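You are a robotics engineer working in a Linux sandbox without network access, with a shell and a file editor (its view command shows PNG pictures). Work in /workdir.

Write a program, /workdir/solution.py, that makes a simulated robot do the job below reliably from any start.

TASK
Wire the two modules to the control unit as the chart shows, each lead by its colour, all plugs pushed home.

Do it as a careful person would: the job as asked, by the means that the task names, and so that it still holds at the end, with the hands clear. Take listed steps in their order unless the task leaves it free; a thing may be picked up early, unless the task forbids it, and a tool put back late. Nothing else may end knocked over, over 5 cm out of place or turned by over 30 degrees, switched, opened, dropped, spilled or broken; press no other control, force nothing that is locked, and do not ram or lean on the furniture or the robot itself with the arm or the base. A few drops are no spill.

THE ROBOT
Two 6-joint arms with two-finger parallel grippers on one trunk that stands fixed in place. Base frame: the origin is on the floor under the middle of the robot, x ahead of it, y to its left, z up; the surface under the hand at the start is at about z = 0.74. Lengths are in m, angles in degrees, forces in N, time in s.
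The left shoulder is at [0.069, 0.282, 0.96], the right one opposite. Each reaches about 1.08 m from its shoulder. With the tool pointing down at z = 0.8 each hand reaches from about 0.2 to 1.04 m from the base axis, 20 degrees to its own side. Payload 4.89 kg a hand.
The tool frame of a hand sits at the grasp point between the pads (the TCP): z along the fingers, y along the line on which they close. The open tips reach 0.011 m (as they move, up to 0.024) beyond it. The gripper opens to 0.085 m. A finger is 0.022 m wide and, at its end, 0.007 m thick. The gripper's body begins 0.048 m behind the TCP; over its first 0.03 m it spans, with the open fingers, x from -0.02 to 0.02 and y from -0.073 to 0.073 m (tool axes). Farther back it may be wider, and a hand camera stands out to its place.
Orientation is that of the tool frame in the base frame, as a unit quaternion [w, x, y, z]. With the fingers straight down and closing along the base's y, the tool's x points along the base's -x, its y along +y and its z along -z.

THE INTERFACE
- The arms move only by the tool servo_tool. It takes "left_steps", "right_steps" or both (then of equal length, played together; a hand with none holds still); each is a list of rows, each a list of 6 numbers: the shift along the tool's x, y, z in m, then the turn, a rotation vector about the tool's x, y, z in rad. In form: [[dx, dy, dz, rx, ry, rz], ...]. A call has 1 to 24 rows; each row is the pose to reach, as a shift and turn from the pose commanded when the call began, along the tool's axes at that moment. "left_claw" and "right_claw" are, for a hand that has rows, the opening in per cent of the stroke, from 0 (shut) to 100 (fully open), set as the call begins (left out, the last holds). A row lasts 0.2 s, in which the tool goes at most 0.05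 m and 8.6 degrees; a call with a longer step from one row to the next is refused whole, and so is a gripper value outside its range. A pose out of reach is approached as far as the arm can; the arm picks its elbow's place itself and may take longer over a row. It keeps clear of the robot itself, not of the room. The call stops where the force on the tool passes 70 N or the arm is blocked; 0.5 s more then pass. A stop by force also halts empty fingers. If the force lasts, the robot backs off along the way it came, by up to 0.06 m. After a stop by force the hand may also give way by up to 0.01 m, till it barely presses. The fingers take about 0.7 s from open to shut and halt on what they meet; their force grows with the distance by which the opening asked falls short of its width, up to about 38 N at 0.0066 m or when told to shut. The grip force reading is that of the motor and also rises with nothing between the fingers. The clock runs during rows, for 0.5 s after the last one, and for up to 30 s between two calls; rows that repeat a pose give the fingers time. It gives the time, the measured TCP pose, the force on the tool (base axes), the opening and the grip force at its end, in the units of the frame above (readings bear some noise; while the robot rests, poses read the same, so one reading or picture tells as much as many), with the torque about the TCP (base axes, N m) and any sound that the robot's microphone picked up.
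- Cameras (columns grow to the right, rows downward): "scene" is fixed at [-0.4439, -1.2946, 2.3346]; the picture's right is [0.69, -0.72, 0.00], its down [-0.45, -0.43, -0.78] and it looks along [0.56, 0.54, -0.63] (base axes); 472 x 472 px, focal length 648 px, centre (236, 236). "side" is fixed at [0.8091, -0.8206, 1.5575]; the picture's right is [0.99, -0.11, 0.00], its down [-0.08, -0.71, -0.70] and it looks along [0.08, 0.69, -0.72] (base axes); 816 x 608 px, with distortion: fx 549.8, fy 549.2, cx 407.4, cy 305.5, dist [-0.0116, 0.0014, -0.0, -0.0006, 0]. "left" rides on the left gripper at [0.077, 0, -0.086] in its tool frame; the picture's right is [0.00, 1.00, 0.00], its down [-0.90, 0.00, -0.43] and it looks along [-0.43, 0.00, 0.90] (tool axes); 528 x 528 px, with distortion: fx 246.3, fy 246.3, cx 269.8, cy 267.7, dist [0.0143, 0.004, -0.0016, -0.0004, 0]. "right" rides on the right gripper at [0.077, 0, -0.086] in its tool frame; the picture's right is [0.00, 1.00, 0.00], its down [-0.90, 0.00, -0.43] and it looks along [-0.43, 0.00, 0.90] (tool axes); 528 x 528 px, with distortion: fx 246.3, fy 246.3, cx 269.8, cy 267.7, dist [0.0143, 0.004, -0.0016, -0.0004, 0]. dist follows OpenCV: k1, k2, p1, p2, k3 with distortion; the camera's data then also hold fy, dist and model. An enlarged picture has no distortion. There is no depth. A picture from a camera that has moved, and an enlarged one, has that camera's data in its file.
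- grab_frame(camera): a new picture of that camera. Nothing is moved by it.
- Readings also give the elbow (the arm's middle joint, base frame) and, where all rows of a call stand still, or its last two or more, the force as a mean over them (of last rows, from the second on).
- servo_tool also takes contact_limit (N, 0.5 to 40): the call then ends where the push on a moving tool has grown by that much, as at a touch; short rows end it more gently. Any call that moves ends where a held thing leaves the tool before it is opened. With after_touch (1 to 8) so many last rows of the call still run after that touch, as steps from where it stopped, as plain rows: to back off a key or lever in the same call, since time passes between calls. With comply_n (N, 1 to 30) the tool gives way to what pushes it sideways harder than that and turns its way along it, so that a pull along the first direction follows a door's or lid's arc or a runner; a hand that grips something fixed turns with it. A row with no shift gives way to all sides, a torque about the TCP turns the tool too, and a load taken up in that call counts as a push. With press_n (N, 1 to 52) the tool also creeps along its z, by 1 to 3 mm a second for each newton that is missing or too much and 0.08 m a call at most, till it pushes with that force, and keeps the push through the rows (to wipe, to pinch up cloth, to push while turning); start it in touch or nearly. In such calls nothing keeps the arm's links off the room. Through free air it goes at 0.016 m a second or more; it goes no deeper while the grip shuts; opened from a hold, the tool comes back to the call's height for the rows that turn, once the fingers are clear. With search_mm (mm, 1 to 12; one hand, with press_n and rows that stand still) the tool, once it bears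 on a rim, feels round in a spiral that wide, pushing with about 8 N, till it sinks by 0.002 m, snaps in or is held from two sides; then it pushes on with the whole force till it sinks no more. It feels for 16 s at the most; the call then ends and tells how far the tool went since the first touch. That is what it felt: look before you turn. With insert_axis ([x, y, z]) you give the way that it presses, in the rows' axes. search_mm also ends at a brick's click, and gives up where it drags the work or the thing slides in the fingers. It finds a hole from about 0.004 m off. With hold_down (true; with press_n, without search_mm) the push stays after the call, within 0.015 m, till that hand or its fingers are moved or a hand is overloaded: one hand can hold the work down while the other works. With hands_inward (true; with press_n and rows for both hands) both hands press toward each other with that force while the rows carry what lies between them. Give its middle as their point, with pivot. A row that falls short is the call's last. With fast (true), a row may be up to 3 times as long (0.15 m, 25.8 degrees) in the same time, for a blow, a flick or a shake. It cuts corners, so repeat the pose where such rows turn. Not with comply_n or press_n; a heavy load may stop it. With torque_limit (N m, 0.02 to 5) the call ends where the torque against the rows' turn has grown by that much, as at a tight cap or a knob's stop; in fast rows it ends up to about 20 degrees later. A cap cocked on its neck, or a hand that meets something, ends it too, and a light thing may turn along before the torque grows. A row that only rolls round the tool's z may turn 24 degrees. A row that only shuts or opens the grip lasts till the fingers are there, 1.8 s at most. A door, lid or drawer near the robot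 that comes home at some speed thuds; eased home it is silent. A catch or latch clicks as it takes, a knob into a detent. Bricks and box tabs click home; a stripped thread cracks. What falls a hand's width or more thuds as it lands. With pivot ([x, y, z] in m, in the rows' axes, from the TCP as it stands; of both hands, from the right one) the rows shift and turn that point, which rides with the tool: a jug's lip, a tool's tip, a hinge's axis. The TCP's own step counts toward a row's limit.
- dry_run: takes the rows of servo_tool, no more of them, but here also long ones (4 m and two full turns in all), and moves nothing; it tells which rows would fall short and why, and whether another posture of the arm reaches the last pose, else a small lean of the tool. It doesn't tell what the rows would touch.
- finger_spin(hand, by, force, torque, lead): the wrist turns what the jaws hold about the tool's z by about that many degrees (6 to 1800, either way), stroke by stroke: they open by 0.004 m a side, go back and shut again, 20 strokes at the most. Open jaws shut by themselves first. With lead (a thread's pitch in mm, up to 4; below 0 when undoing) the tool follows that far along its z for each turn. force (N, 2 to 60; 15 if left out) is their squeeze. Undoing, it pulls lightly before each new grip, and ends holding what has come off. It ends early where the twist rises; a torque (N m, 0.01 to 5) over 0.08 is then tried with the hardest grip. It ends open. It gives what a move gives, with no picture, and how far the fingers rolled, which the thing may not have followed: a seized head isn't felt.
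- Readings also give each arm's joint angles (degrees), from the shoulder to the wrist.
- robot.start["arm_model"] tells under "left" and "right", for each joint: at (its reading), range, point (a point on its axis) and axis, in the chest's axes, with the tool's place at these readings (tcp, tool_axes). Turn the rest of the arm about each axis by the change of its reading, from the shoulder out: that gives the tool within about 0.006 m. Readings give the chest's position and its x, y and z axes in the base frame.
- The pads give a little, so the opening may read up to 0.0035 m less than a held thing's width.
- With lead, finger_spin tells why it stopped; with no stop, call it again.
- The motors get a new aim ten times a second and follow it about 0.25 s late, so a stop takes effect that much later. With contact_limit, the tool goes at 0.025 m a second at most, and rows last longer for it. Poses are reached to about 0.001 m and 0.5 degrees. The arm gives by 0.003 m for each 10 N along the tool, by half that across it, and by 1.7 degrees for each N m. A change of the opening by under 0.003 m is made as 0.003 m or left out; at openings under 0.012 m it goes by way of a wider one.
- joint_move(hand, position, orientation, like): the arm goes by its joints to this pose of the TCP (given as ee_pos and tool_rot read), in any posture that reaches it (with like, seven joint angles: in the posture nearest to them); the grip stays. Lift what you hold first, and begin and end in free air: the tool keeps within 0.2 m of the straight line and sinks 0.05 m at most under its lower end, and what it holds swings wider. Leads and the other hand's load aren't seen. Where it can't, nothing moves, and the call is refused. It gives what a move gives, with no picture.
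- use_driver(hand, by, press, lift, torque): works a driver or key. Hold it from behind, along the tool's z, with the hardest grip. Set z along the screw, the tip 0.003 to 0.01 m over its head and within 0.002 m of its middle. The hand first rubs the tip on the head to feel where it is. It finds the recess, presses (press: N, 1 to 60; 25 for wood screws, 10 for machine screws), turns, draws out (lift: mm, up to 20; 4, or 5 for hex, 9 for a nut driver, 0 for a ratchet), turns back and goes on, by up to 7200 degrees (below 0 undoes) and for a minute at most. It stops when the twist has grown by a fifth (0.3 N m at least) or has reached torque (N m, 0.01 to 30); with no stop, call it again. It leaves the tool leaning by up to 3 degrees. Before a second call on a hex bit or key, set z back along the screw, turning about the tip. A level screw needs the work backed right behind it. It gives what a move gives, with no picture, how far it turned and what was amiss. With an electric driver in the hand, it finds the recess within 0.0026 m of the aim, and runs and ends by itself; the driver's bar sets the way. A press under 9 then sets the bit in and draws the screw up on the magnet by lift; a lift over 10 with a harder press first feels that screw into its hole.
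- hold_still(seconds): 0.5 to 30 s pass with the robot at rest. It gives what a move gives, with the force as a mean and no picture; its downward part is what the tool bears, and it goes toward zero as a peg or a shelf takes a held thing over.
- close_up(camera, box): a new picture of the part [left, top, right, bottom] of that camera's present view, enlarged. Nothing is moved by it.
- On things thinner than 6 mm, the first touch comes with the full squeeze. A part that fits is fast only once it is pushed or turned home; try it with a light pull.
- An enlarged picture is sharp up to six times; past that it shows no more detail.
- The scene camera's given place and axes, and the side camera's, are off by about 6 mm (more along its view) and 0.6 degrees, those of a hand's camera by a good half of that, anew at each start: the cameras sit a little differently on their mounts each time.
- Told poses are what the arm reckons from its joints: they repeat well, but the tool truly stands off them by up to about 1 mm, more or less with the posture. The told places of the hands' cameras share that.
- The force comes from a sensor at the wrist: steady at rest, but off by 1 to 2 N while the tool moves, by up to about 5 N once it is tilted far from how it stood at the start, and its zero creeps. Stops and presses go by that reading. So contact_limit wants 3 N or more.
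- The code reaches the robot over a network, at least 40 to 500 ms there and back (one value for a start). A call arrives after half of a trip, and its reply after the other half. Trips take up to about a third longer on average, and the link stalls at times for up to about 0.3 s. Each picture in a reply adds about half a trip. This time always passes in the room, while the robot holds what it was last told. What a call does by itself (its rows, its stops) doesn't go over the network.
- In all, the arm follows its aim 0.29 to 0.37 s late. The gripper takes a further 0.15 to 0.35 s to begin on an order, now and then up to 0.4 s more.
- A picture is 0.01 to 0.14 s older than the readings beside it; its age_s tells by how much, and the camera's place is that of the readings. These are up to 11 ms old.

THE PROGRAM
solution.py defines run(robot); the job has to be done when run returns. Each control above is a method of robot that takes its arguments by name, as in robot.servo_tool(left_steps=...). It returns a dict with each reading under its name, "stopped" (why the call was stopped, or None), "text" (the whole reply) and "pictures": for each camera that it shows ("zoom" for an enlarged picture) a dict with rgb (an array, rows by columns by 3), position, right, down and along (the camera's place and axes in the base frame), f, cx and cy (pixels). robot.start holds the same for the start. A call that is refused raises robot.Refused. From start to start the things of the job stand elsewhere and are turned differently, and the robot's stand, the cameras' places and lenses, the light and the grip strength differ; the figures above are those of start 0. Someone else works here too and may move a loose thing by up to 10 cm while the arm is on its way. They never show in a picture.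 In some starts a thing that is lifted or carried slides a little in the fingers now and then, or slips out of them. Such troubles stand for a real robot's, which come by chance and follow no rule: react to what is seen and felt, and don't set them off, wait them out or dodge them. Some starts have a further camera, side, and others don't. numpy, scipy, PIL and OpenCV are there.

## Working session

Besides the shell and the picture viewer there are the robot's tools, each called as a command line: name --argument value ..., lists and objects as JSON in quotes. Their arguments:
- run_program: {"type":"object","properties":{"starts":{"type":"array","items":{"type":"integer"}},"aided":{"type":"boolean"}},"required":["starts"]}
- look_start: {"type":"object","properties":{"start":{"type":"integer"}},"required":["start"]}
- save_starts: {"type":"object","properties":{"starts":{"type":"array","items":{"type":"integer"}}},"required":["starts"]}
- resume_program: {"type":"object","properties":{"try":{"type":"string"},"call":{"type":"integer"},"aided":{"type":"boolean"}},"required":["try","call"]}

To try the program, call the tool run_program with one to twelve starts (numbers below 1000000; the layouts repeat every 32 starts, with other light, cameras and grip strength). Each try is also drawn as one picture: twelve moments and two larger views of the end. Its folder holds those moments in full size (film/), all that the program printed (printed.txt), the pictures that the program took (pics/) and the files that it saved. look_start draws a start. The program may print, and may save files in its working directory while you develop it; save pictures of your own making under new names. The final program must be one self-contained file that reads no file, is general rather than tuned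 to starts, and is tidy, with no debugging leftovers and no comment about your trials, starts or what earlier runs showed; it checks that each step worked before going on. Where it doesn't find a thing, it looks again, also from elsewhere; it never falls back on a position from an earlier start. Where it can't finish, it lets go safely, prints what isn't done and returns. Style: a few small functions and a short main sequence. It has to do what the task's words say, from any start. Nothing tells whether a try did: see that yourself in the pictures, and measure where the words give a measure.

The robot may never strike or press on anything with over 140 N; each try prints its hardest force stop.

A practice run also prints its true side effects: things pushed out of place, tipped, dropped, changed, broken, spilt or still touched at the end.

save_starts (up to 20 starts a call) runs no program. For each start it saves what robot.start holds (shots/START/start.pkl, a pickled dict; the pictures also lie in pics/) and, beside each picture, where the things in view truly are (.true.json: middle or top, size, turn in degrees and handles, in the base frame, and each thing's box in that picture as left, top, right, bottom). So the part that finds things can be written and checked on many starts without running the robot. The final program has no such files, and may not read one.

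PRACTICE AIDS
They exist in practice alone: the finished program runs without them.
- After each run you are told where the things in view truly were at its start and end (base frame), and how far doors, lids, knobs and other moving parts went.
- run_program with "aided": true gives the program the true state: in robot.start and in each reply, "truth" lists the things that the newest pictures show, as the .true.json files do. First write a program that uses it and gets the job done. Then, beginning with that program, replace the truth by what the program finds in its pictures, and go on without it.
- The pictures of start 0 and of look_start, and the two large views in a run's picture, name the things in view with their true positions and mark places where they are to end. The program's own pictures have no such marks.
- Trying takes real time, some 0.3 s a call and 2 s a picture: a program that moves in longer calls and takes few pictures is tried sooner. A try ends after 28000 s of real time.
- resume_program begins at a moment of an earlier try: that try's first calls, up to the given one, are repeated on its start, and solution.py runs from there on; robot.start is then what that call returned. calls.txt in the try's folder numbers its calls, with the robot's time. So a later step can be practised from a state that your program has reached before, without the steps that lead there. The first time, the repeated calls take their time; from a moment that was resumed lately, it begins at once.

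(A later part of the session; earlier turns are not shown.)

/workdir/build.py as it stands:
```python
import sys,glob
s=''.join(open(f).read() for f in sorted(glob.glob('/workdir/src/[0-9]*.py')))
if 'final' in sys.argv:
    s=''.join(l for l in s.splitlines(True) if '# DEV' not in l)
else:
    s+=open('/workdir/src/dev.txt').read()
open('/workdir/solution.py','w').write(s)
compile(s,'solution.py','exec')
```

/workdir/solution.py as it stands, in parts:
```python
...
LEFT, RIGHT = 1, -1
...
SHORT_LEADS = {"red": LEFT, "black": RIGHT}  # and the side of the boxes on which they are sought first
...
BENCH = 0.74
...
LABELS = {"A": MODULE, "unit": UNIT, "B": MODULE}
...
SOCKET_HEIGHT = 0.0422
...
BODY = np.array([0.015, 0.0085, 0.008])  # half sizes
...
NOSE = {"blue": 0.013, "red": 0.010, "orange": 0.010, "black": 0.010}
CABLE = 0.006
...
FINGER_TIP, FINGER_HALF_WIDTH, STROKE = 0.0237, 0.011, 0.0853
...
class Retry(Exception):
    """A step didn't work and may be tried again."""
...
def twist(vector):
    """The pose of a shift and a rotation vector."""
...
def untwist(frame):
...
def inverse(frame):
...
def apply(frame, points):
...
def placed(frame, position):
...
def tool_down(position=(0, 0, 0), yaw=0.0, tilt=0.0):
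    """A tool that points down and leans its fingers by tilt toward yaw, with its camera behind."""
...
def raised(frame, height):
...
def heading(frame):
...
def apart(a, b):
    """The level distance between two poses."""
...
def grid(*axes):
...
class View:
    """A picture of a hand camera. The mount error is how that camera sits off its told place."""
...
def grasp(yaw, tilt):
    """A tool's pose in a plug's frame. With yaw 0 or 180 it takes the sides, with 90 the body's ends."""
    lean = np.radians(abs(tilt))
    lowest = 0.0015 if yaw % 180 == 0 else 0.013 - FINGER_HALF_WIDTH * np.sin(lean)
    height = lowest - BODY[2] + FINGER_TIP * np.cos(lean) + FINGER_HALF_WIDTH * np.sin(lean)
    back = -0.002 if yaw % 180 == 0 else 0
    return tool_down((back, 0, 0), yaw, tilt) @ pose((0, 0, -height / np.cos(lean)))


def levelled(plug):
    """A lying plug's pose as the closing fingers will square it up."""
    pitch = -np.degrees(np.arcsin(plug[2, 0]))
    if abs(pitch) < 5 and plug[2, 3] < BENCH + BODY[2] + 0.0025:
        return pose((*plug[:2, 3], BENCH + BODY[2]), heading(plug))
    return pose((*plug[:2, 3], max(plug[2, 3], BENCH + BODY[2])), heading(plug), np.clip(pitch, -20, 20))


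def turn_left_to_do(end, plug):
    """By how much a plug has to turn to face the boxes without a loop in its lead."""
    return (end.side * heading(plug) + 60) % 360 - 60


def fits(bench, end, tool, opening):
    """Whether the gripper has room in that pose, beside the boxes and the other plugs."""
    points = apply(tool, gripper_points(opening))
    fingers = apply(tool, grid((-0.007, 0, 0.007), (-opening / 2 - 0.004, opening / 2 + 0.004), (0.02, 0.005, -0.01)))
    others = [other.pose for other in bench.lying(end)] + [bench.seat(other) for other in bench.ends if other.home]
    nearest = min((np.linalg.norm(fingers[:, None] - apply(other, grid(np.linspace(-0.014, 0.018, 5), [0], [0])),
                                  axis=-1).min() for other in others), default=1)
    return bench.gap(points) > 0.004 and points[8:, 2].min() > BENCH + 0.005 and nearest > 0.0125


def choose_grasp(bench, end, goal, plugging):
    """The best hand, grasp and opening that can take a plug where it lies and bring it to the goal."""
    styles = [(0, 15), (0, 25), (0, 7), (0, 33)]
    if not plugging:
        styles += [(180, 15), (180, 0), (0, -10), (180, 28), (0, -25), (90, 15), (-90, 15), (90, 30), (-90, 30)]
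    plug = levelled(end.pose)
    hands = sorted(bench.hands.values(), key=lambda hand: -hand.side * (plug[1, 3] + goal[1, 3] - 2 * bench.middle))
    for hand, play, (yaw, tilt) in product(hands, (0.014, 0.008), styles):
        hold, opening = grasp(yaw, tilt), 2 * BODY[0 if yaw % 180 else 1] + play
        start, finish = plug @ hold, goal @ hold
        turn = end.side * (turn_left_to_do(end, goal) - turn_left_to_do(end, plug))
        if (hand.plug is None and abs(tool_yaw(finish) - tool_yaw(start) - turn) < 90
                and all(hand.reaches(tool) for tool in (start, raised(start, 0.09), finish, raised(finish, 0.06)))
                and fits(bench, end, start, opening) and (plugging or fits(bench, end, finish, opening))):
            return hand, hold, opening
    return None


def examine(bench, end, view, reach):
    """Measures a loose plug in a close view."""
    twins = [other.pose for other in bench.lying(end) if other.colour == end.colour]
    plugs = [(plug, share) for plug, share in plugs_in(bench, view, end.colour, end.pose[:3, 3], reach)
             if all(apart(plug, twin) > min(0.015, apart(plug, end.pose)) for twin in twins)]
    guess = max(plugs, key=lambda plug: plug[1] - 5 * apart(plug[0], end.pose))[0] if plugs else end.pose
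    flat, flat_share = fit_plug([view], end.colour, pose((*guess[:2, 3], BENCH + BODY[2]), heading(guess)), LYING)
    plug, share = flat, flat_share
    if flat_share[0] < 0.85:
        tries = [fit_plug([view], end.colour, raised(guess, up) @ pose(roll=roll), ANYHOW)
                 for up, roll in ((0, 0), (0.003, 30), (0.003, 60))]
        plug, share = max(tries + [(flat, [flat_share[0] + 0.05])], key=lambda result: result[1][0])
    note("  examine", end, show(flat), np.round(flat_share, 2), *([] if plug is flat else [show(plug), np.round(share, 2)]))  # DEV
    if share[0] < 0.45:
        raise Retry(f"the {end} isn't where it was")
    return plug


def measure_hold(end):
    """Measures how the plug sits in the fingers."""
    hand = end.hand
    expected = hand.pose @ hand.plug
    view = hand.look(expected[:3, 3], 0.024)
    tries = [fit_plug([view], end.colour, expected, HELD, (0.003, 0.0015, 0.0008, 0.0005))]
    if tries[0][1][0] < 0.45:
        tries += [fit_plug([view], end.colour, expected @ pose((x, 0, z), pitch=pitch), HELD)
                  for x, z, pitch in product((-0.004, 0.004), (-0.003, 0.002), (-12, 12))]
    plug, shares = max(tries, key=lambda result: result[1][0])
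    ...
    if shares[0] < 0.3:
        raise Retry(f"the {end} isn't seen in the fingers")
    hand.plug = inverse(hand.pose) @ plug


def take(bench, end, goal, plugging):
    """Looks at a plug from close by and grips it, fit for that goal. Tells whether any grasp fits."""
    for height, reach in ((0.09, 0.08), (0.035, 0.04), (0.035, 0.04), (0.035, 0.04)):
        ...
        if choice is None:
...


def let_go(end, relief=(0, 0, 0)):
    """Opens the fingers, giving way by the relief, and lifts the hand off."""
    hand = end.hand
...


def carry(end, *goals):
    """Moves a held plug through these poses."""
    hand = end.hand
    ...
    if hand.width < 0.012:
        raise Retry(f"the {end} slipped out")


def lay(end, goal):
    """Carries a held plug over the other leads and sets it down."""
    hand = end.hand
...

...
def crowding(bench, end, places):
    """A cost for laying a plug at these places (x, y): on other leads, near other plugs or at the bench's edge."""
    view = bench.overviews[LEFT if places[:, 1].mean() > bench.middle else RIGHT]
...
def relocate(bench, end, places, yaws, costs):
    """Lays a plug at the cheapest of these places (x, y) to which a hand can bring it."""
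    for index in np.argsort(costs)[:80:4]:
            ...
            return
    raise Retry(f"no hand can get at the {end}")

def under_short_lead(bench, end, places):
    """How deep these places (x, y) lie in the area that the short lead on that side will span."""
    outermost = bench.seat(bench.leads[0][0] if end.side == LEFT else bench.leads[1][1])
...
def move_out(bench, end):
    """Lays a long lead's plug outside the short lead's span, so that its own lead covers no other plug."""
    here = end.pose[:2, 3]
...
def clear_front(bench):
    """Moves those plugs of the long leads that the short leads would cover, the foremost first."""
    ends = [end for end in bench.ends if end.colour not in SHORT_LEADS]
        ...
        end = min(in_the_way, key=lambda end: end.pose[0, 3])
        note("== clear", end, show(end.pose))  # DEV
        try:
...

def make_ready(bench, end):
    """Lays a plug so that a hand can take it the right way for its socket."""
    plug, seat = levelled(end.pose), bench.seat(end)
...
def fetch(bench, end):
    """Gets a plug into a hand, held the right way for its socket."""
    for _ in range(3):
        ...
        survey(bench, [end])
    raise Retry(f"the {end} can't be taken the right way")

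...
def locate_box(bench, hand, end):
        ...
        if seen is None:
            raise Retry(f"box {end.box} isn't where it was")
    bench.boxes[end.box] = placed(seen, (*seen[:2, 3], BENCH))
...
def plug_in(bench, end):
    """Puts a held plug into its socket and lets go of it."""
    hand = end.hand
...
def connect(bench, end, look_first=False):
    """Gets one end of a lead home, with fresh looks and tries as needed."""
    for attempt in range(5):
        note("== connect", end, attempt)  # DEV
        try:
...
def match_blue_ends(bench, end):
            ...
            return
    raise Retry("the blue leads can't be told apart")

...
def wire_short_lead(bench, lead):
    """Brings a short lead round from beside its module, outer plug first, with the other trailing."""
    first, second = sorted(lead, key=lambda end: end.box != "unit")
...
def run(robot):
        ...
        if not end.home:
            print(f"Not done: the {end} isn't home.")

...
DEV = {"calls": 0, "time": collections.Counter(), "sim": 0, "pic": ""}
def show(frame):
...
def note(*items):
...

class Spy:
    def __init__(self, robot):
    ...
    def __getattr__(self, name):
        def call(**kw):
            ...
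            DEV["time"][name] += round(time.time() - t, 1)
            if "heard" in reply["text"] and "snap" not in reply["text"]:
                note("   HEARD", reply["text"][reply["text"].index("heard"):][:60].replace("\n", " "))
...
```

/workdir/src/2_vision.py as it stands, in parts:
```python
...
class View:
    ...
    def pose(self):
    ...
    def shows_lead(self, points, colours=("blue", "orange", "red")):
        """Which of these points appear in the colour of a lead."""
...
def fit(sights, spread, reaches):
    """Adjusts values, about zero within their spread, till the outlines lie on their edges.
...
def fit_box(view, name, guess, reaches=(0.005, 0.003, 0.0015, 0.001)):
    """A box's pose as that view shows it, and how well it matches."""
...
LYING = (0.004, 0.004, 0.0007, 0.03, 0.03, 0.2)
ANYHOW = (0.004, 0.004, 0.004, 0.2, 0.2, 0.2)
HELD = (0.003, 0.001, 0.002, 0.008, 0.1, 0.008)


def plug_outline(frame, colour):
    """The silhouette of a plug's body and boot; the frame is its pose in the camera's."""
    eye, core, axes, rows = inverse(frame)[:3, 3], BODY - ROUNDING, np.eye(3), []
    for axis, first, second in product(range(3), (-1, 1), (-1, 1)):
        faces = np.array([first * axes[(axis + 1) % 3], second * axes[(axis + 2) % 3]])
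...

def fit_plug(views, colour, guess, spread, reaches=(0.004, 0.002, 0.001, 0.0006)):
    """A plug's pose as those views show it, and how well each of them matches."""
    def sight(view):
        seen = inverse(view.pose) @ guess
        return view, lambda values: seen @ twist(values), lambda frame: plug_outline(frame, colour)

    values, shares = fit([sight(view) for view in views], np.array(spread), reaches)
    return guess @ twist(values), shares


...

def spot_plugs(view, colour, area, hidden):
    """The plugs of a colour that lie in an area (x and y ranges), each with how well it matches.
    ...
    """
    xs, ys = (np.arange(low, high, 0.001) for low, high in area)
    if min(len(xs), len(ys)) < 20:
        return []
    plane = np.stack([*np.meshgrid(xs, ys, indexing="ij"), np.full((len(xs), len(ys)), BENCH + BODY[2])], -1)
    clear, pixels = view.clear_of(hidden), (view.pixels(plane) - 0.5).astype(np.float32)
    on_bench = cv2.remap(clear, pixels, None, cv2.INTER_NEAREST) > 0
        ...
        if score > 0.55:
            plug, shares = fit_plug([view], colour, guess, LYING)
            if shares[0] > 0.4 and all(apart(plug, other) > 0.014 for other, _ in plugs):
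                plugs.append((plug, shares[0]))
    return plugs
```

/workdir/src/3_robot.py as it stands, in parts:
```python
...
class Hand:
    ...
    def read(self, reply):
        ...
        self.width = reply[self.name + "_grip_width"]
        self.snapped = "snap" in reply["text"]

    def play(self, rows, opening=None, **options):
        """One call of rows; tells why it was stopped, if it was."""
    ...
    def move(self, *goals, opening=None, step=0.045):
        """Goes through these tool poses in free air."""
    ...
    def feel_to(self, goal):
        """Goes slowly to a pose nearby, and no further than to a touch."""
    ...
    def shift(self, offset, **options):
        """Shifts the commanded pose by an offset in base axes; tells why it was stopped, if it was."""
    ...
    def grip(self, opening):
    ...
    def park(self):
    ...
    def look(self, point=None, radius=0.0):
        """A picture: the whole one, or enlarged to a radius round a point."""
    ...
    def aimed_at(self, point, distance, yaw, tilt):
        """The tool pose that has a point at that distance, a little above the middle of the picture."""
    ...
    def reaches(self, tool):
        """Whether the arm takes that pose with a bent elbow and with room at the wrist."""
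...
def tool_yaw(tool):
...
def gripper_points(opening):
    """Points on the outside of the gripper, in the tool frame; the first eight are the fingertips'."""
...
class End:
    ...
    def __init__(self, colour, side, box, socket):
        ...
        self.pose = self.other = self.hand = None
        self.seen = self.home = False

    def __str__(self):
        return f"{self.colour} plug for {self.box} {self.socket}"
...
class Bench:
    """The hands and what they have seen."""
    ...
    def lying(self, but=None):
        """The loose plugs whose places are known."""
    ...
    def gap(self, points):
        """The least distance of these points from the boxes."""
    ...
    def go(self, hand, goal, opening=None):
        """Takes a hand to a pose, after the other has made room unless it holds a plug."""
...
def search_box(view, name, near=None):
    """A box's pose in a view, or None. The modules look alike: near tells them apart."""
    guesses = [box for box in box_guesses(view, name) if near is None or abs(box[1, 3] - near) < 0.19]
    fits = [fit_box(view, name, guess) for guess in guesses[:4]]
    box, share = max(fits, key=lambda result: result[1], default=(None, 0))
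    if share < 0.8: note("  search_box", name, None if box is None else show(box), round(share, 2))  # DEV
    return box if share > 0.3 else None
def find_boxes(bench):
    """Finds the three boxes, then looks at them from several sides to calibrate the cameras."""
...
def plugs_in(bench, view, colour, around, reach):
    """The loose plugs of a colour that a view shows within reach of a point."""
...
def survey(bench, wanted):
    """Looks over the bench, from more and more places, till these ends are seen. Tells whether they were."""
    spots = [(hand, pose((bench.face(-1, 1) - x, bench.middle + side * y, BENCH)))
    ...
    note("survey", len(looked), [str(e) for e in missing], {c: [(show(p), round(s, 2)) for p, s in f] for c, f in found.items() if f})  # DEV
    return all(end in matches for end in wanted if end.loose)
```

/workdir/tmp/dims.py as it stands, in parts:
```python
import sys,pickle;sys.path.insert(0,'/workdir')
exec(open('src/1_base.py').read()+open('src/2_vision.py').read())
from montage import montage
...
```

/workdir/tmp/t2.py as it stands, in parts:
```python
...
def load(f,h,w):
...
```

```bash
cd /workdir; cp -r src tmp/src_v2; python3 - <<'E'
import re
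def sub(f, old, new, count=1):
    s=open(f).read(); assert old in s, (f, old); open(f,'w').write(s.replace(old,new,count))
V='src/2_vision.py'
sub(V,'''HELD = (0.003, 0.001, 0.002, 0.008, 0.1, 0.008)
''','''HELD = (0.002, 0.001, 0.002, 0.008, 0.008, 0.008)
SLIPPED = (0.004, 0.001, 0.004, 0.008, 0.1, 0.008)
SEATED = (0.004, 0.0005, 0.0005, 0.02, 0.02, 0.02)
''')
sub(V,'''def plug_outline(frame, colour):
    """The silhouette of a plug's body and boot; the frame is its pose in the camera's."""''','''def plug_outline(frame, colour, held=False):
    """The silhouette of a plug's body and boot; the frame is its pose in the camera's.

    The long sides of a held plug lie in the shade of the pads and are left out.
    """''')
sub(V,'product(range(3), (-1, 1), (-1, 1)):','product(range(held, 3), (-1, 1), (-1, 1)):')
sub(V,'''def fit_plug(views, colour, guess, spread, reaches=(0.004, 0.002, 0.001, 0.0006)):
    """A plug's pose as those views show it, and how well each of them matches."""
    def sight(view):
        seen = inverse(view.pose) @ guess
        return view, lambda values: seen @ twist(values), lambda frame: plug_outline(frame, colour)

    values, shares = fit([sight(view) for view in views], np.array(spread), reaches)
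    return guess @ twist(values), shares
''','''def fit_plug(view, colour, guess, spread, held=False):
    """A plug's pose as that view shows it, and how well it matches."""
    seen = inverse(view.pose) @ guess
    sight = (view, lambda values: seen @ twist(values), lambda frame: plug_outline(frame, colour, held))
    values, shares = fit([sight], np.array(spread), (0.004, 0.002, 0.001, 0.0006))
    return guess @ twist(values), shares[0]


def best_of(fits):
    return max(fits, key=lambda result: result[1], default=(None, 0))
''')
sub(V,'''            plug, shares = fit_plug([view], colour, guess, LYING)
            if shares[0] > 0.4 and all(apart(plug, other) > 0.014 for other, _ in plugs):
                plugs.append((plug, shares[0]))
    return plugs
''','''            plug, share = fit_plug(view, colour, guess, LYING)
            if share > 0.4 and all(apart(plug, other) > 0.014 for other, _ in plugs):
                plugs.append((plug, share))
    return plugs


def spot_overhang(view, colour, edge, y):
    """Where a lead leaves the bench without coming back: a pose on it that heads outward, or None."""
    plane = level_plane(((edge - 0.15, edge + 0.05), (y - 0.25, y + 0.25)), BENCH + CABLE / 2)
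    mask = cv2.morphologyEx(view.shows_lead(plane, [colour]).astype(np.uint8), cv2.MORPH_CLOSE, np.ones((5, 5)))
    count, parts = cv2.connectedComponents(mask[:175])
    for part in range(1, count):
        own = parts == part
        crossings = cv2.connectedComponents(own[-1:].astype(np.uint8))[0] - 1
        if crossings == 1 and own[:145].any() and not own[:, [0, -1]].any():
            point = plane[174][own[-1]].mean(0)
            near = plane[(mask > 0) & (np.linalg.norm(plane - point, axis=-1) < 0.02)] - point
            along = np.linalg.svd(near, full_matrices=False)[2][0]
            return pose(point, np.degrees(np.arctan2(*(along[1::-1] * -np.sign(along[0])))))
    return None
''')
sub(V,'''def spot_plugs(view, colour, area, hidden):''','''def level_plane(area, height):
    """Points a millimetre apart over an area (x and y ranges)."""
    xs, ys = (np.arange(low, high, 0.001) for low, high in area)
    return np.stack(np.meshgrid(xs, ys, [height], indexing="ij"), -1)[:, :, 0]


def spot_plugs(view, colour, area, hidden):''')
sub(V,'''    xs, ys = (np.arange(low, high, 0.001) for low, high in area)
    if min(len(xs), len(ys)) < 20:
        return []
    plane = np.stack([*np.meshgrid(xs, ys, indexing="ij"), np.full((len(xs), len(ys)), BENCH + BODY[2])], -1)
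''','''    plane = level_plane(area, BENCH + BODY[2])
    if min(plane.shape[:2]) < 20:
        return []
''')
R='src/3_robot.py'
sub(R,'''    fits = [fit_box(view, name, guess) for guess in guesses[:4]]
    box, share = max(fits, key=lambda result: result[1], default=(None, 0))
''','''    box, share = best_of(fit_box(view, name, guess) for guess in guesses[:4])
''')
sub(R,'''        self.snapped = "snap" in reply["text"]
''','''        self.snapped = "snap" in reply["text"]
        self.moment = np.array(reply[self.name + "_moment"])  # DEV
''')
sub(R,'''        self.seen = self.home = False
''','''        self.seen = self.home = False
        self.layer = 0  # the higher, the later it was laid over other leads
''')
E
cat > src/4_job.py <<'E'
# ---------------------------------------------------------------- taking and laying plugs

def grasp(yaw, tilt):
    """A tool's pose in a plug's frame. With yaw 0 or 180 it takes the sides, with 90 the body's ends."""
    lean = np.radians(abs(tilt))
    lowest = 0.0015 if yaw % 180 == 0 else 0.013 - FINGER_HALF_WIDTH * np.sin(lean)
    height = lowest - BODY[2] + FINGER_TIP * np.cos(lean) + FINGER_HALF_WIDTH * np.sin(lean)
    back = -0.002 if yaw % 180 == 0 else 0
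    return tool_down((back, 0, 0), yaw, tilt) @ pose((0, 0, -height / np.cos(lean)))


def levelled(plug):
    """A lying plug's pose as the closing fingers will square it up."""
    pitch = -np.degrees(np.arcsin(plug[2, 0]))
    if abs(pitch) < 5 and plug[2, 3] < BENCH + BODY[2] + 0.0025:
        return pose((*plug[:2, 3], BENCH + BODY[2]), heading(plug))
    return pose((*plug[:2, 3], max(plug[2, 3], BENCH + BODY[2])), heading(plug), np.clip(pitch, -20, 20))


def turn_left_to_do(end, plug):
    """By how much a plug has to turn to face the boxes without a loop in its lead."""
    return (end.side * heading(plug) + 60) % 360 - 60


def fits(bench, end, tool, opening):
    """Whether the gripper has room in that pose, beside the boxes and the other plugs."""
    points = apply(tool, gripper_points(opening))
    fingers = apply(tool, grid((-0.007, 0, 0.007), (-opening / 2 - 0.004, opening / 2 + 0.004), (0.02, 0.005, -0.01)))
    others = [other.pose for other in bench.lying(end)] + [bench.seat(other) for other in bench.ends if other.home]
    nearest = min((np.linalg.norm(fingers[:, None] - apply(other, grid(np.linspace(-0.014, 0.018, 5), [0], [0])),
                                  axis=-1).min() for other in others), default=1)
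    return bench.gap(points) > 0.004 and points[8:, 2].min() > BENCH + 0.005 and nearest > 0.0125


def choose_grasp(bench, end, goal, plugging):
    """The best hand, grasp and opening that can take a plug where it lies and bring it to the goal."""
    styles = [(0, 15), (0, 25), (0, 7), (0, 33)]
    if not plugging:
        styles += [(180, 15), (180, 0), (0, -10), (180, 28), (0, -25), (90, 15), (-90, 15), (90, 30), (-90, 30)]
    plug = levelled(end.pose)
    hands = sorted(bench.hands.values(), key=lambda hand: -hand.side * (plug[1, 3] + goal[1, 3] - 2 * bench.middle))
    if plugging and end.colour == "blue" and not end.other.home:
        hands = [bench.hands[end.side]]
    for hand, play, (yaw, tilt) in product(hands, (0.014, 0.008), styles):
        hold, opening = grasp(yaw, tilt), 2 * BODY[0 if yaw % 180 else 1] + play
        start, finish = plug @ hold, goal @ hold
        turn = end.side * (turn_left_to_do(end, goal) - turn_left_to_do(end, plug))
        if (hand.plug is None and abs(tool_yaw(finish) - tool_yaw(start) - turn) < 90
                and all(hand.reaches(tool) for tool in (start, raised(start, 0.09), finish, raised(finish, 0.06)))
                and fits(bench, end, start, opening) and (plugging or fits(bench, end, finish, opening))):
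            return hand, hold, opening
    return None


def examine(bench, end, view, reach):
    """Measures a loose plug in a close view."""
    twins = [other.pose for other in bench.lying(end) if other.colour == end.colour]
    plugs = [(plug, share - 5 * apart(plug, end.pose))
             for plug, share in plugs_in(bench, view, end.colour, end.pose[:3, 3], reach)
             if all(apart(plug, twin) > min(0.015, apart(plug, end.pose)) for twin in twins)]
    guess = best_of(plugs)[0] if plugs else end.pose
    plug, share = fit_plug(view, end.colour, pose((*guess[:2, 3], BENCH + BODY[2]), heading(guess)), LYING)
    flat = plug, share  # DEV
    if share < 0.85:
        plug, share = best_of([(plug, share + 0.05)] + [
            fit_plug(view, end.colour, raised(guess, up) @ pose(roll=roll), ANYHOW)
            for up, roll in ((0, 0), (0.003, 30), (0.003, 60))])
    note("  examine", end, show(flat[0]), np.round([flat[1]], 2), *([] if plug is flat[0] else [show(plug), np.round(share, 2), truth(plug)]))  # DEV
    if share < 0.45:
        raise Retry(f"the {end} isn't where it was")
    return plug


def measure_hold(end):
    """Measures how the plug sits in the fingers; tells whether that is about as expected."""
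    hand = end.hand
    expected = hand.pose @ hand.plug
    view = hand.look(expected[:3, 3], 0.026)
    plug, share = fit_plug(view, end.colour, expected, HELD, held=True)
    tight = plug, share  # DEV
    if share < 0.8:
        plug, share = best_of([(plug, share + 0.1)] + [
            fit_plug(view, end.colour, expected @ pose((x, 0, z), pitch=pitch), SLIPPED, held=True)
            for x, z, pitch in [(0, 0, 0), *product((-0.004, 0.004), (-0.004, 0.002), (-10, 10))]])
    note("  hold", show(inverse(expected) @ tight[0]), round(tight[1], 2), *([] if plug is tight[0] else [show(inverse(expected) @ plug), round(share, 2)]), "true", truth(expected), "width", hand.width)  # DEV
    keep("hold", view, end.colour, expected, hand.pose)  # DEV
    if share < 0.4:
        raise Retry(f"the {end} isn't seen in the fingers")
    hand.plug = inverse(hand.pose) @ plug
    return np.linalg.norm(untwist(inverse(expected) @ plug) / np.repeat([0.004, 0.08], 3)) < 1


def close_on(end, hand, plug, tool):
    """Lowers the open fingers round a plug and grips it."""
    hand.feel_to(tool)
    hand.grip(0)
    hand.plug, end.hand = inverse(hand.pose) @ plug, hand
    note("  gripped", hand.name, hand.width, "off", show(inverse(tool) @ hand.pose), hand.force, "yaw", round(tool_yaw(inverse(plug) @ tool)), "tilt", round(np.degrees(np.arccos(-(inverse(plug) @ tool)[2, 2]))), "tips", round(1000 * (apply(hand.pose, gripper_points(0.017))[:8, 2].min() - BENCH), 1))  # DEV
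    if abs(hand.width - 2 * np.abs(hand.plug[1, :3]) @ BODY) > 0.0025:
        raise Retry(f"the fingers didn't close squarely on the {end}")


def take(bench, end, goal, plugging):
    """Looks at a plug from close by and grips it, fit for that goal. Tells whether any grasp fits."""
    for height, reach in ((0.09, 0.08), (0.035, 0.04), (0.035, 0.04), (0.035, 0.04)):
        choice = choose_grasp(bench, end, goal, plugging)
        if choice is None:
            return False
        hand, hold, opening = choice
        bench.go(hand, raised(levelled(end.pose) @ hold, height), opening)
        view = hand.look(end.pose[:3, 3], reach)
        before, end.pose = end.pose, examine(bench, end, view, reach + 0.02)
        if height < 0.05 and apart(before, end.pose) < 0.004:
            break
    plug = levelled(end.pose)
    beside = apply(placed(plug, (*plug[:2, 3], BENCH + CABLE / 2)),
                   grid(np.linspace(-0.014, 0.014, 8), np.r_[-0.024:-0.0135:0.002, 0.014:0.0245:0.002], [0]))
    floor = BENCH + 0.001 + CABLE * (view.shows_lead(beside).sum() > 2)
    lowest = apply(plug @ hold, gripper_points(2 * BODY[1]))[:8, 2].min()
    close_on(end, hand, plug, raised(plug @ hold, max(0, floor - lowest)))
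    return True


def let_go(end, relief=(0, 0, 0)):
    """Opens the fingers, giving way by the relief, and lifts the hand off."""
    hand = end.hand
    end.pose, end.hand, hand.plug = hand.pose @ hand.plug, None, None
    hand.shift(relief, opening=max(hand.width + 0.011, 0.028))
    hand.move(raised(hand.pose, 0.07), step=0.025)


def carry(end, *goals):
    """Moves a held plug through these poses."""
    hand = end.hand
    hand.move(*[goal @ inverse(hand.plug) for goal in goals], step=0.025)
    if hand.width < 0.012:
        raise Retry(f"the {end} slipped out")


def lay(bench, end, goal):
    """Carries a held plug over the other leads and sets it down."""
    hand, plug = end.hand, end.hand.pose @ end.hand.plug
    height = max(plug[2, 3], goal[2, 3] + 0.035)
    carry(end, placed(plug, (*plug[:2, 3], height)), placed(goal, (*goal[:2, 3], height)), raised(goal, 0.01))
    hand.feel_to(goal @ inverse(hand.plug))
    end.layer = 1 + max(other.layer for other in bench.ends)
    let_go(end)


def crowding(bench, end, places):
    """A cost for laying a plug at these places (x, y): on other leads, near other plugs or at the bench's edge."""
    view = bench.overviews[LEFT if places[:, 1].mean() > bench.middle else RIGHT]
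    footprint = grid(np.linspace(-0.018, 0.018, 13), np.linspace(-0.02, 0.02, 5), [BENCH + CABLE / 2])
    cost = 0.6 * view.shows_lead(np.pad(places, ((0, 0), (0, 1)))[:, None] + footprint).mean(1)
    cost += 4 * np.maximum(bench.edge + 0.04 - places[:, 0], 0)
    for other in bench.lying(end):
        cost += 4 * np.maximum(0.048 - np.linalg.norm(places - other.pose[:2, 3], axis=1), 0)
    return cost


def set_down(bench, end):
    """Frees the hand that has lost this plug, or lays the plug at a free place nearby."""
    hand = end.hand
    if hand is None:
        return
    plug = hand.pose @ hand.plug
    x = min(plug[0, 3], bench.face(plug[1, 3] - 0.05, plug[1, 3] + 0.05) - 0.075)
    places = [x, plug[1, 3]] + grid(np.arange(-0.05, 0.011, 0.005), np.arange(-0.04, 0.041, 0.01))
    costs = 0.5 * np.linalg.norm(places - plug[:2, 3], axis=1) + crowding(bench, end, places)
    try:
        if hand.width > 0.012:
            lay(bench, end, placed(plug, (*places[costs.argmin()], BENCH + BODY[2])))
    except Retry as trouble:
        print(trouble)
    if end.hand is not None:
        let_go(end)


# ---------------------------------------------------------------- rearranging leads

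def segment_distance(point, starts, finish):
    along = np.clip(((point - starts) * (finish - starts)).sum(1) / ((finish - starts) ** 2).sum(1), 0, 1)
    return np.linalg.norm(point - starts - along[:, None] * (finish - starts), axis=1)


def relocate(bench, end, places, yaws, costs):
    """Lays a plug at the cheapest of these places (x, y) to which a hand can bring it."""
    for index in np.argsort(costs)[:80:4]:
        goal = pose((*places[index], BENCH + BODY[2]), yaws[index])
        if take(bench, end, goal, False):
            note("  lay", end, show(goal), "cost", round(costs[index], 3))  # DEV
            lay(bench, end, goal)
            return
    raise Retry(f"no hand can get at the {end}")


def pull_in(bench, end):
    """Pinches a lead whose end hangs over the bench's edge and lays it back. Tells whether there was one."""
    for side, y in ((end.side, 0.1), (end.side, 0.35), (-end.side, 0.15)):
        hand, y = bench.hands[side], bench.middle + side * y
        if hand.plug is not None:
            continue
        for distance in (0.35, 0.22):
            bench.go(hand, hand.aimed_at((bench.edge + 0.02, y, BENCH), distance, 0, 0), STROKE)
            cable = spot_overhang(hand.look(), end.colour, bench.edge, y)
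            if cable is None:
                break
            y = cable[1, 3]
        else:
            note("  pull_in", end, show(cable))  # DEV
            tool = tool_down((*cable[:2, 3], BENCH + FINGER_TIP + 0.001), heading(cable) % 360 - 180)
            bench.go(hand, raised(tool, 0.03), 0.03)
            hand.feel_to(tool)
            hand.grip(0)
            note("  pinched", hand.width)  # DEV
            back = tool_down(tool[:3, 3] + [0.08, 0.02 * end.side, 0], -70 * end.side)
            hand.move(raised(tool, 0.07), raised(back, 0.07), raised(back, 0.012), step=0.025)
            hand.grip(0.03)
            hand.move(raised(back, 0.08))
            end.pose = placed(back, back[:3, 3] + [0, 0.08 * end.side, 0])
            return True
    return False


def find(bench, ends):
    """Makes sure of where these ends lie, and brings back any that hang over the edge."""
    for _ in range(4):
        missing = survey(bench, ends)
        if not missing:
            return
        if not pull_in(bench, missing[0]):
            break
    raise Retry(f"the {missing[0]} isn't seen")


def under_short_lead(bench, end, places):
    """How deep these places (x, y) lie in the area that the short lead on that side will span."""
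    outermost = bench.seat(bench.leads[0][0] if end.side == LEFT else bench.leads[1][1])
    beyond = end.side * (places[:, 1] - outermost[1, 3])
    return np.maximum(np.minimum(0.14 - (outermost[0, 3] - places[:, 0]), 0.055 - beyond), 0)


def move_out(bench, end):
    """Lays a long lead's plug outside the short lead's span, so that its own lead covers no other plug."""
    here = end.pose[:2, 3]
    places = here + grid(np.arange(-0.22, 0.02, 0.005), end.side * np.arange(-0.04, 0.11, 0.01))
    behind = np.array([np.mean([here[0], end.other.pose[0, 3]]), here[1] - 0.33 * end.side])
    costs = 3 * under_short_lead(bench, end, places) + crowding(bench, end, places)
    costs += 0.25 * np.linalg.norm(places - here, axis=1) + np.maximum(end.side * (places[:, 1] - here[1]), 0)
    for other in bench.lying(end):
        costs += 4 * np.maximum(0.035 - segment_distance(other.pose[:2, 3], places, behind), 0)
    relocate(bench, end, places, np.degrees(np.arctan2(*(places - behind).T[::-1])), costs)


def clear_front(bench):
    """Moves those plugs of the long leads that the short leads would cover, the foremost first."""
    ends = [end for end in bench.ends if end.colour not in SHORT_LEADS]
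    tries = dict.fromkeys(ends, 0)
    survey(bench, ends)
    while in_the_way := [end for end in ends if end.seen and tries[end] < 2 and
                         under_short_lead(bench, end, end.pose[None, :2, 3])[0] > 0.018 + 0.02 * tries[end]]:
        end = min(in_the_way, key=lambda end: end.pose[0, 3])
        note("== clear", end, show(end.pose))  # DEV
        try:
            move_out(bench, end)
            tries[end] += 1
        except Retry as trouble:
            print(trouble)
            set_down(bench, end)
            tries[end] += 0.5
        survey(bench, [end])


def make_ready(bench, end):
    """Lays a plug so that a hand can take it the right way for its socket."""
    plug, seat = levelled(end.pose), bench.seat(end)
    turn = turn_left_to_do(end, plug)
    y = np.clip(np.clip(plug[1, 3], seat[1, 3] - 0.38, seat[1, 3] + 0.38), bench.middle - 0.42, bench.middle + 0.42)
    face = bench.face(y - 0.1, y + 0.1)
    wish = np.array([np.clip(plug[0, 3], face - 0.13, face - 0.08), y])
    places = wish + grid(np.arange(-0.04, 0.011, 0.005), np.arange(-0.08, 0.081, 0.01))
    costs = np.linalg.norm(places - wish, axis=1) + crowding(bench, end, places)
    if end.other.home:
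        anchor = bench.seat(end.other)
        costs += 3 * np.maximum(np.linalg.norm(places - anchor[:2, 3], axis=1) - max(apart(plug, anchor), 0.18), 0)
    note("make_ready", end, show(plug), "turn", round(turn))  # DEV
    yaw = end.side * np.clip(turn, 0, 45 if end.other.home and end.colour in SHORT_LEADS else 80)
    relocate(bench, end, places, np.full(len(places), yaw), costs)


def fetch(bench, end):
    """Gets a plug into a hand, held the right way for its socket."""
    for _ in range(3):
        if turn_left_to_do(end, end.pose) < 135 and take(bench, end, bench.seat(end), True):
            return
        make_ready(bench, end)
        find(bench, [end])
    raise Retry(f"the {end} can't be taken the right way")


# ---------------------------------------------------------------- plugging in

def locate_box(bench, hand, end):
    """Looks at an end's box from above its socket; returns the picture and the plug's pose when home."""
    box = bench.boxes[end.box]
    view = hand.look(apply(box, (0, 0.7 * LABELS[end.box][end.socket][0], SOCKET_HEIGHT)), 0.09)
    seen, share = fit_box(view, end.box, box)
    note("  box", end.box, show(inverse(box) @ seen), round(share, 2))  # DEV
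    if share < 0.3:
        seen = search_box(hand.look(), end.box, box[1, 3])
        if seen is None:
            raise Retry(f"box {end.box} isn't where it was")
    bench.boxes[end.box] = placed(seen, (*seen[:2, 3], BENCH))
    return view, end.seat(seen)


def bring_to_socket(bench, end):
    """Carries a held plug over its socket, finds that anew and lowers the plug before it; returns its seat."""
    hand, plug = end.hand, end.hand.pose @ end.hand.plug
    over = raised(bench.seat(end), 0.07)
    x = bench.face(plug[1, 3], over[1, 3]) - 0.065
    lifted = placed(plug, (*plug[:2, 3], max(plug[2, 3], over[2, 3] - 0.03)))
    other = bench.hands[-hand.side]
    if other.plug is None and hand.side * (over[1, 3] - other.pose[1, 3]) < 0.4:
        other.park()
    carry(end, lifted, placed(lifted, (min(x, plug[0, 3]), *lifted[1:3, 3])), placed(over, (x, *over[1:3, 3])), over)
    _, seat = locate_box(bench, hand, end)
    before = seat @ pose((-NOSE[end.colour] - 0.014, 0, 0))
    carry(end, raised(before, 0.07), before)
    return seat


def line_up(end, seat):
    """Measures the hold where no label lies behind the plug, and sets its nose just before the socket."""
    hand = end.hand
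    for _ in range(3):
        carry(end, seat @ pose((-0.04, 0, 0)))
        if measure_hold(end):
            break
    goal = seat @ pose((-NOSE[end.colour] - 0.003, 0, 0))
    for _ in range(3):
        carry(end, goal)
        if np.abs((inverse(goal) @ hand.pose @ hand.plug)[1:3, 3]).max() < 0.0005:
            break


def push(end, seat, overshoot):
    """Pushes a plug in till it snaps or sticks, and at most by overshoot past its seat, as the box may slide.

    Returns how far it has come past its seat, or None if it snapped in.
    """
    hand, axis, zero = end.hand, seat[:3, 0], end.hand.force
    zero_moment = hand.moment  # DEV

    def past():
        return (inverse(seat) @ hand.pose @ hand.plug)[0, 3]

    stopped = hand.shift(axis * max(-past() - 0.004, 0.002))
    while not hand.snapped:
        force = hand.force - zero
        along = -force @ axis
        note("    push", round(-past() * 1000, 1), np.round(force, 1), np.round(hand.moment - zero_moment + np.cross(hand.pose[:3, 3] - (hand.pose @ hand.plug @ pose((0.02, 0, 0)))[:3, 3], force), 2))  # DEV
        on_rim = along > 14 and past() < 0.0025 - NOSE[end.colour]
        if stopped or on_rim or along > 45 or past() > overshoot or hand.width < 0.012:
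            return past()
        stopped = hand.shift(axis * 0.003 + 0.0001 * (force + along * axis))
    note("    push", round(-past() * 1000, 1), np.round(hand.force - zero, 1), "True")  # DEV
    hand.shift(axis * 0.0015)
    return None


def leave_in_socket(end, seat):
    let_go(end, 0.00025 * max(-end.hand.force @ seat[:3, 0] - 5, 0) * -seat[:3, 0])


def check_home(bench, hand, end, snapped):
    """Looks whether a plug is flush in its socket; takes it anew and pushes if it isn't or if it didn't snap."""
    end.home = False
    for _ in range(4):
        bench.go(hand, raised(bench.seat(end) @ grasp(0, 15), 0.07), 0.028)
        view, seat = locate_box(bench, hand, end)
        plug, share = best_of(fit_plug(view, end.colour, seat @ pose((x, 0, 0)), SEATED) for x in (0, -0.005))
        x = (inverse(seat) @ plug)[0, 3]
        note("  is_home", end, show(inverse(seat) @ plug), round(share, 2), "true", truth(seat))  # DEV
        if share < 0.3:
            break
        if snapped and x > -0.0022:
            end.home = True
            return
        plug = seat @ pose((x, 0, 0))
        hand.move(raised(plug @ grasp(0, 15), 0.025))
        close_on(end, hand, plug, plug @ grasp(0, 15))
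        push(end, seat, 0.06)
        leave_in_socket(end, seat)
        snapped = True
    raise Retry(f"the {end} isn't home")


def plug_in(bench, end):
    """Puts a held plug into its socket and lets go of it."""
    hand = end.hand
    seat = bring_to_socket(bench, end)
    for _ in range(3):
        line_up(end, seat)
        past = push(end, seat, 0.004)
        if past is None or past > 0.0025 - NOSE[end.colour]:
            leave_in_socket(end, seat)
            check_home(bench, hand, end, past is None)
            return
    raise Retry(f"the {end} doesn't enter its socket")


def connect(bench, end):
    """Gets one end of a lead home, with fresh looks and tries as needed."""
    for attempt in range(4):
        note("== connect", end, attempt)  # DEV
        try:
            if end.hand is None:
                find(bench, [end])
                fetch(bench, end)
            plug_in(bench, end)
            return
        except Retry as trouble:
            print(trouble)
            set_down(bench, end)


# ---------------------------------------------------------------- the leads

def partner_of(bench, end, far):
    """Tugs at a held plug to see which of the far plugs hangs on its lead."""
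    before = [other.pose for other in far]
    for _ in range(6):
        plug = end.hand.pose @ end.hand.plug
        carry(end, pose((0, 0.02 * end.side, 0)) @ placed(plug, (*plug[:2, 3], max(plug[2, 3], BENCH + 0.014))))
        survey(bench, far)
        ways = [apart(old, other.pose) for old, other in zip(before, far)]
        note("  tug", np.round(ways, 4))  # DEV
        if max(ways) > 0.008 and max(ways) > 3 * min(ways):
            return far[int(np.argmax(ways))]
    raise Retry("the blue leads can't be told apart")


def sort_blue_leads(bench):
    """Takes the blue lead that lies on top, and gives it the pair of sockets that leaves the other's plugs free."""
    ends = [end for end in bench.ends if end.colour == "blue"]
    find(bench, ends)
    top = max(ends, key=lambda end: (end.layer, -end.side * (end.pose[1, 3] - bench.middle)))
    far = [end for end in ends if end.side != top.side]
    fetch(bench, top)
    survey(bench, far)
    first = sorted((top, partner_of(bench, top, far)), key=lambda end: -end.side)
    second = sorted((end for end in ends if end not in first), key=lambda end: -end.side)
    pairs = sorted(bench.leads[3:], key=lambda lead: -min(
        end.side * (end.pose[1, 3] - bench.seat(target)[1, 3]) for end, target in zip(second, lead)))
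    for lead, sockets in zip((first, second), [[(end.box, end.socket) for end in lead] for lead in pairs]):
        for end, other, (box, socket) in zip(lead, lead[::-1], sockets):
            end.other, end.box, end.socket = other, box, socket
    bench.leads[3:] = first, second
    note("  blue order", *first)  # DEV


def take_both_ends(bench, lead):
    """Takes both ends of a long lead, so that neither strays, and gives the right one slack."""
    left, right = lead
    for end in lead:
        if end.hand is None:
            find(bench, [end])
            fetch(bench, end)
    plug = left.hand.pose @ left.hand.plug
    x = min(plug[0, 3], bench.face(bench.middle, plug[1, 3]) - 0.1)
    y = np.clip(plug[1, 3], bench.seat(right)[1, 3] + 0.3, bench.seat(right)[1, 3] + 0.38)
    carry(left, raised(plug, 0.04), pose((x, y, BENCH + 0.06), 70))


def persist(bench, step, *details):
    """Tries a step a few times, with empty hands after each failure; tells whether it worked."""
    for attempt in range(4):
        note("==", step.__name__, attempt)  # DEV
        try:
            step(bench, *details)
            return True
        except Retry as trouble:
            print(trouble)
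            for end in bench.ends:
                set_down(bench, end)
    return False


def wire_blue_leads(bench):
    if persist(bench, sort_blue_leads):
        for left, right in bench.leads[3:]:
            persist(bench, take_both_ends, (left, right))
            connect(bench, right)
            connect(bench, left)


def wire_short_lead(bench, lead):
    """Brings a short lead round from beside its module, outer plug first, with the other trailing."""
    first, second = sorted(lead, key=lambda end: end.box != "unit")
    survey(bench, lead)
    if abs(first.pose[1, 3] - bench.middle) < abs(second.pose[1, 3] - bench.middle):
        first.pose, second.pose = second.pose, first.pose
    connect(bench, first)
    if first.home:
        second.pose = bench.seat(first) @ pose((-0.1, 0.15 * second.side, 0))
    connect(bench, second)


def check_all(bench):
    """Looks at every plug once more, and connects those that aren't home."""
    for end in sorted(bench.ends, key=lambda end: -bench.seat(end)[1, 3]):
        try:
            if end.home:
                check_home(bench, bench.hands[LEFT if bench.seat(end)[1, 3] > bench.middle else RIGHT], end, True)
        except Retry as trouble:
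            print(trouble)
            set_down(bench, end)
    for end in bench.ends:
        if not end.home:
            connect(bench, end)


def run(robot):
    bench = Bench(robot)
    red, black, orange = bench.leads[:3]
    find_boxes(bench)
    clear_front(bench)
    wire_short_lead(bench, red)
    wire_short_lead(bench, black)
    connect(bench, orange[0])
    wire_blue_leads(bench)
    connect(bench, orange[1])
    check_all(bench)
    for hand in bench.hands.values():
        hand.park()
    for end in bench.ends:
        if not end.home:
            print(f"Not done: the {end} isn't home.")

E
python3 - <<'E'
def sub(f, old, new, count=1):
    s=open(f).read(); assert old in s, (f, old); open(f,'w').write(s.replace(old,new,count))
R='/workdir/src/3_robot.py'
sub(R,'till these ends are seen. Tells whether they were."""','till these ends are seen. Returns those that weren\'t."""')
sub(R,'    return all(end in matches for end in wanted if end.loose)','    return [end for end in wanted if end.loose and end not in matches]')
D='/workdir/src/dev.txt'
sub(D,'''class Spy:''','''def truth(frame):
    things = [t for t in DEV.get("truth") or [] if "plug" in t["name"]]
    if not things:
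        return ""
    t = min(things, key=lambda t: np.linalg.norm(t["centre"] - frame[:3, 3]))
    centre = apply(inverse(frame), t["centre"]) - [0.0015 * ("blue" in t["name"]), 0, 0]
    return "<%.1f %.1f %.1f tilt %s>" % (*(centre * 1000), t.get("tilt"))


def keep(name, *things):
    import os, pickle
    os.makedirs("kept", exist_ok=True)
    plain = [dict(lens=t.lens, error=t.mount_error.copy(), gripper=t.gripper) if isinstance(t, View) else t for t in things]
    pickle.dump((plain, DEV.get("truth")), open("kept/%s_%03d.pkl" % (name, DEV["calls"]), "wb"))


class Spy:''')
sub(D,'''            if "heard" in''','''            if reply.get("truth"):
                DEV["truth"] = reply["truth"]["things"] if isinstance(reply["truth"], dict) else reply["truth"]
            if "heard" in''')
sub(D,'> 800','> 900')
E
python3 build.py; grep -n '"truth"\|truth' runs/00[3-7]*/solution.py | head; python3 -c "
import sys;sys.path.insert(0,'/workdir')
import solution"
```

```text
runs/003_start0/solution.py:8:    print(robot.start.get('truth'))
runs/005_start0/solution.py:10:def truth(r,n):
runs/005_start0/solution.py:11:    print('   ',[(t['centre'],t.get('yaw'),t.get('tilt')) for t in r['truth'] if n in t['name']])
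runs/005_start0/solution.py:36:    r=L.go(tcp(0.01),Rm);show('pre',r);truth(r,'blue plug')
runs/005_start0/solution.py:41:    r=robot.servo_tool(left_steps=[[0]*6]*5,press_n=30,search_mm=5,insert_axis=ax);L.take(r);show('search',r);print('gap',(S-L.p-L.R@Gt)@nx-0.03,r['time_s']);truth(r,'blue plug');truth(r,'module')
runs/006_start0/solution.py:11:def truth(r,n):
runs/006_start0/solution.py:12:    o=[(t['centre'],t.get('yaw'),t.get('tilt'),t.get('foot_top_z')) for t in r['truth'] if n in t['name']];print('   ',o);return o
runs/006_start0/solution.py:30:    truth(r,name+' plug');truth(r,'module')
runs/006_start0/solution.py:44:    r=at([0.73,0.08,0.78],120,0);truth(r,'red plug');side(robot,'s3')
runs/006_start0/solution.py:45:    r=at([0.74,0.06,0.749],120,0);L.grip(38,3);L.go(L.p+[0,0,0.13]);r=L.go([0.7,0.15,0.9],tool_R(0,0));shot(robot,L,'t1');r=L.grip(38);o=truth(r,'red plug');side(robot,'s4')
```

```bash
cd /workdir; python3 - <<'E'
def sub(f, old, new, count=1):
    s=open(f).read(); assert old in s, (f, old); open(f,'w').write(s.replace(old,new,count))
J='/workdir/src/4_job.py'
sub(J,'''        if hand.width > 0.012:
            lay(bench''','''        if hand.width > 0.012:
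            if plug[2, 3] > BENCH + 0.025:
                carry(end, placed(plug, (x, *plug[1:3, 3])))
            lay(bench''')
sub(J,"    if share < 0.3:\n        seen = search_box","    if share < 0.2:\n        seen = search_box")
s=open(J).read()
a=s.index('def check_home'); b=s.index('def plug_in')
s=s[:a]+'''def look_into_socket(bench, hand, end):
    """An end's seat, and how far out of it its plug is seen to stand."""
    for yaw in (0, 30, -30):
        bench.go(hand, raised(bench.seat(end) @ grasp(0, 15) @ pose(yaw=yaw), 0.07), 0.028)
        view, seat = locate_box(bench, hand, end)
        plug, share = best_of(fit_plug(view, end.colour, seat @ pose((x, 0, 0)), SEATED) for x in (0, -0.005))
        note("  is_home", end, show(inverse(seat) @ plug), round(share, 2), "true", truth(seat))  # DEV
        if share > 0.3:
            return seat, -(inverse(seat) @ plug)[0, 3]
    raise Retry(f"the {end} isn't in its socket")


def check_home(bench, hand, end, snapped):
    """Looks whether a plug is flush in its socket; takes it anew and pushes if it isn't or if it didn't snap."""
    end.home = False
    for _ in range(4):
        seat, out = look_into_socket(bench, hand, end)
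        if snapped and out < 0.0022:
            end.home = True
            return
        plug = seat @ pose((-out, 0, 0))
        hand.move(raised(plug @ grasp(0, 15), 0.025))
        close_on(end, hand, plug, plug @ grasp(0, 15))
        push(end, seat, 0.06)
        leave_in_socket(end, seat)
        snapped = True
    raise Retry(f"the {end} doesn't go home")


'''+s[b:]
open(J,'w').write(s)
E
python3 build.py
cat > tmp/t3.py <<'E'
import sys,pickle,json,time,glob,re;sys.path.insert(0,'/workdir')
from solution import *
from PIL import Image
run='runs/010_start4'
log=open(run+'/log.txt').read()
errs=[np.array(eval(x))/1000 for x in re.findall(r'array\((\[[^\]]*\])\)',log)[:2]]
calls=sorted(glob.glob(run+'/calls/*.jpg')); pics=[p for p in sorted(glob.glob(run+'/pics/*.png')) if '/000_' not in p]
m={int(c[-7:-4]):p for c,p in zip(calls,pics)}
for n in (288,290,292,294,296,243):
    f=m[n]; d=json.load(open(f[:-4]+'.json')); d['rgb']=np.array(Image.open(f).convert('RGB'))
    v=View(d,errs[0 if 'left' in f else 1])
    r=spot_overhang(v,'blue',0.598,d['position'][1]); print(n,d['position'],None if r is None else show(r))
E
python3 tmp/t3.py
```

```text
288 [0.5428, -0.2052, 1.0497] [622.0 -58.2 743.0|-146 0 0]
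290 [0.6523, -0.3268, 1.0504] None
292 [0.6822, -0.0838, 1.0488] [622.0 -59.3 743.0|-146 0 0]
294 [0.5638, -0.5374, 1.0483] None
296 [0.7913, -0.5359, 1.0501] None
243 [0.5431, -0.2042, 1.0503] None
```

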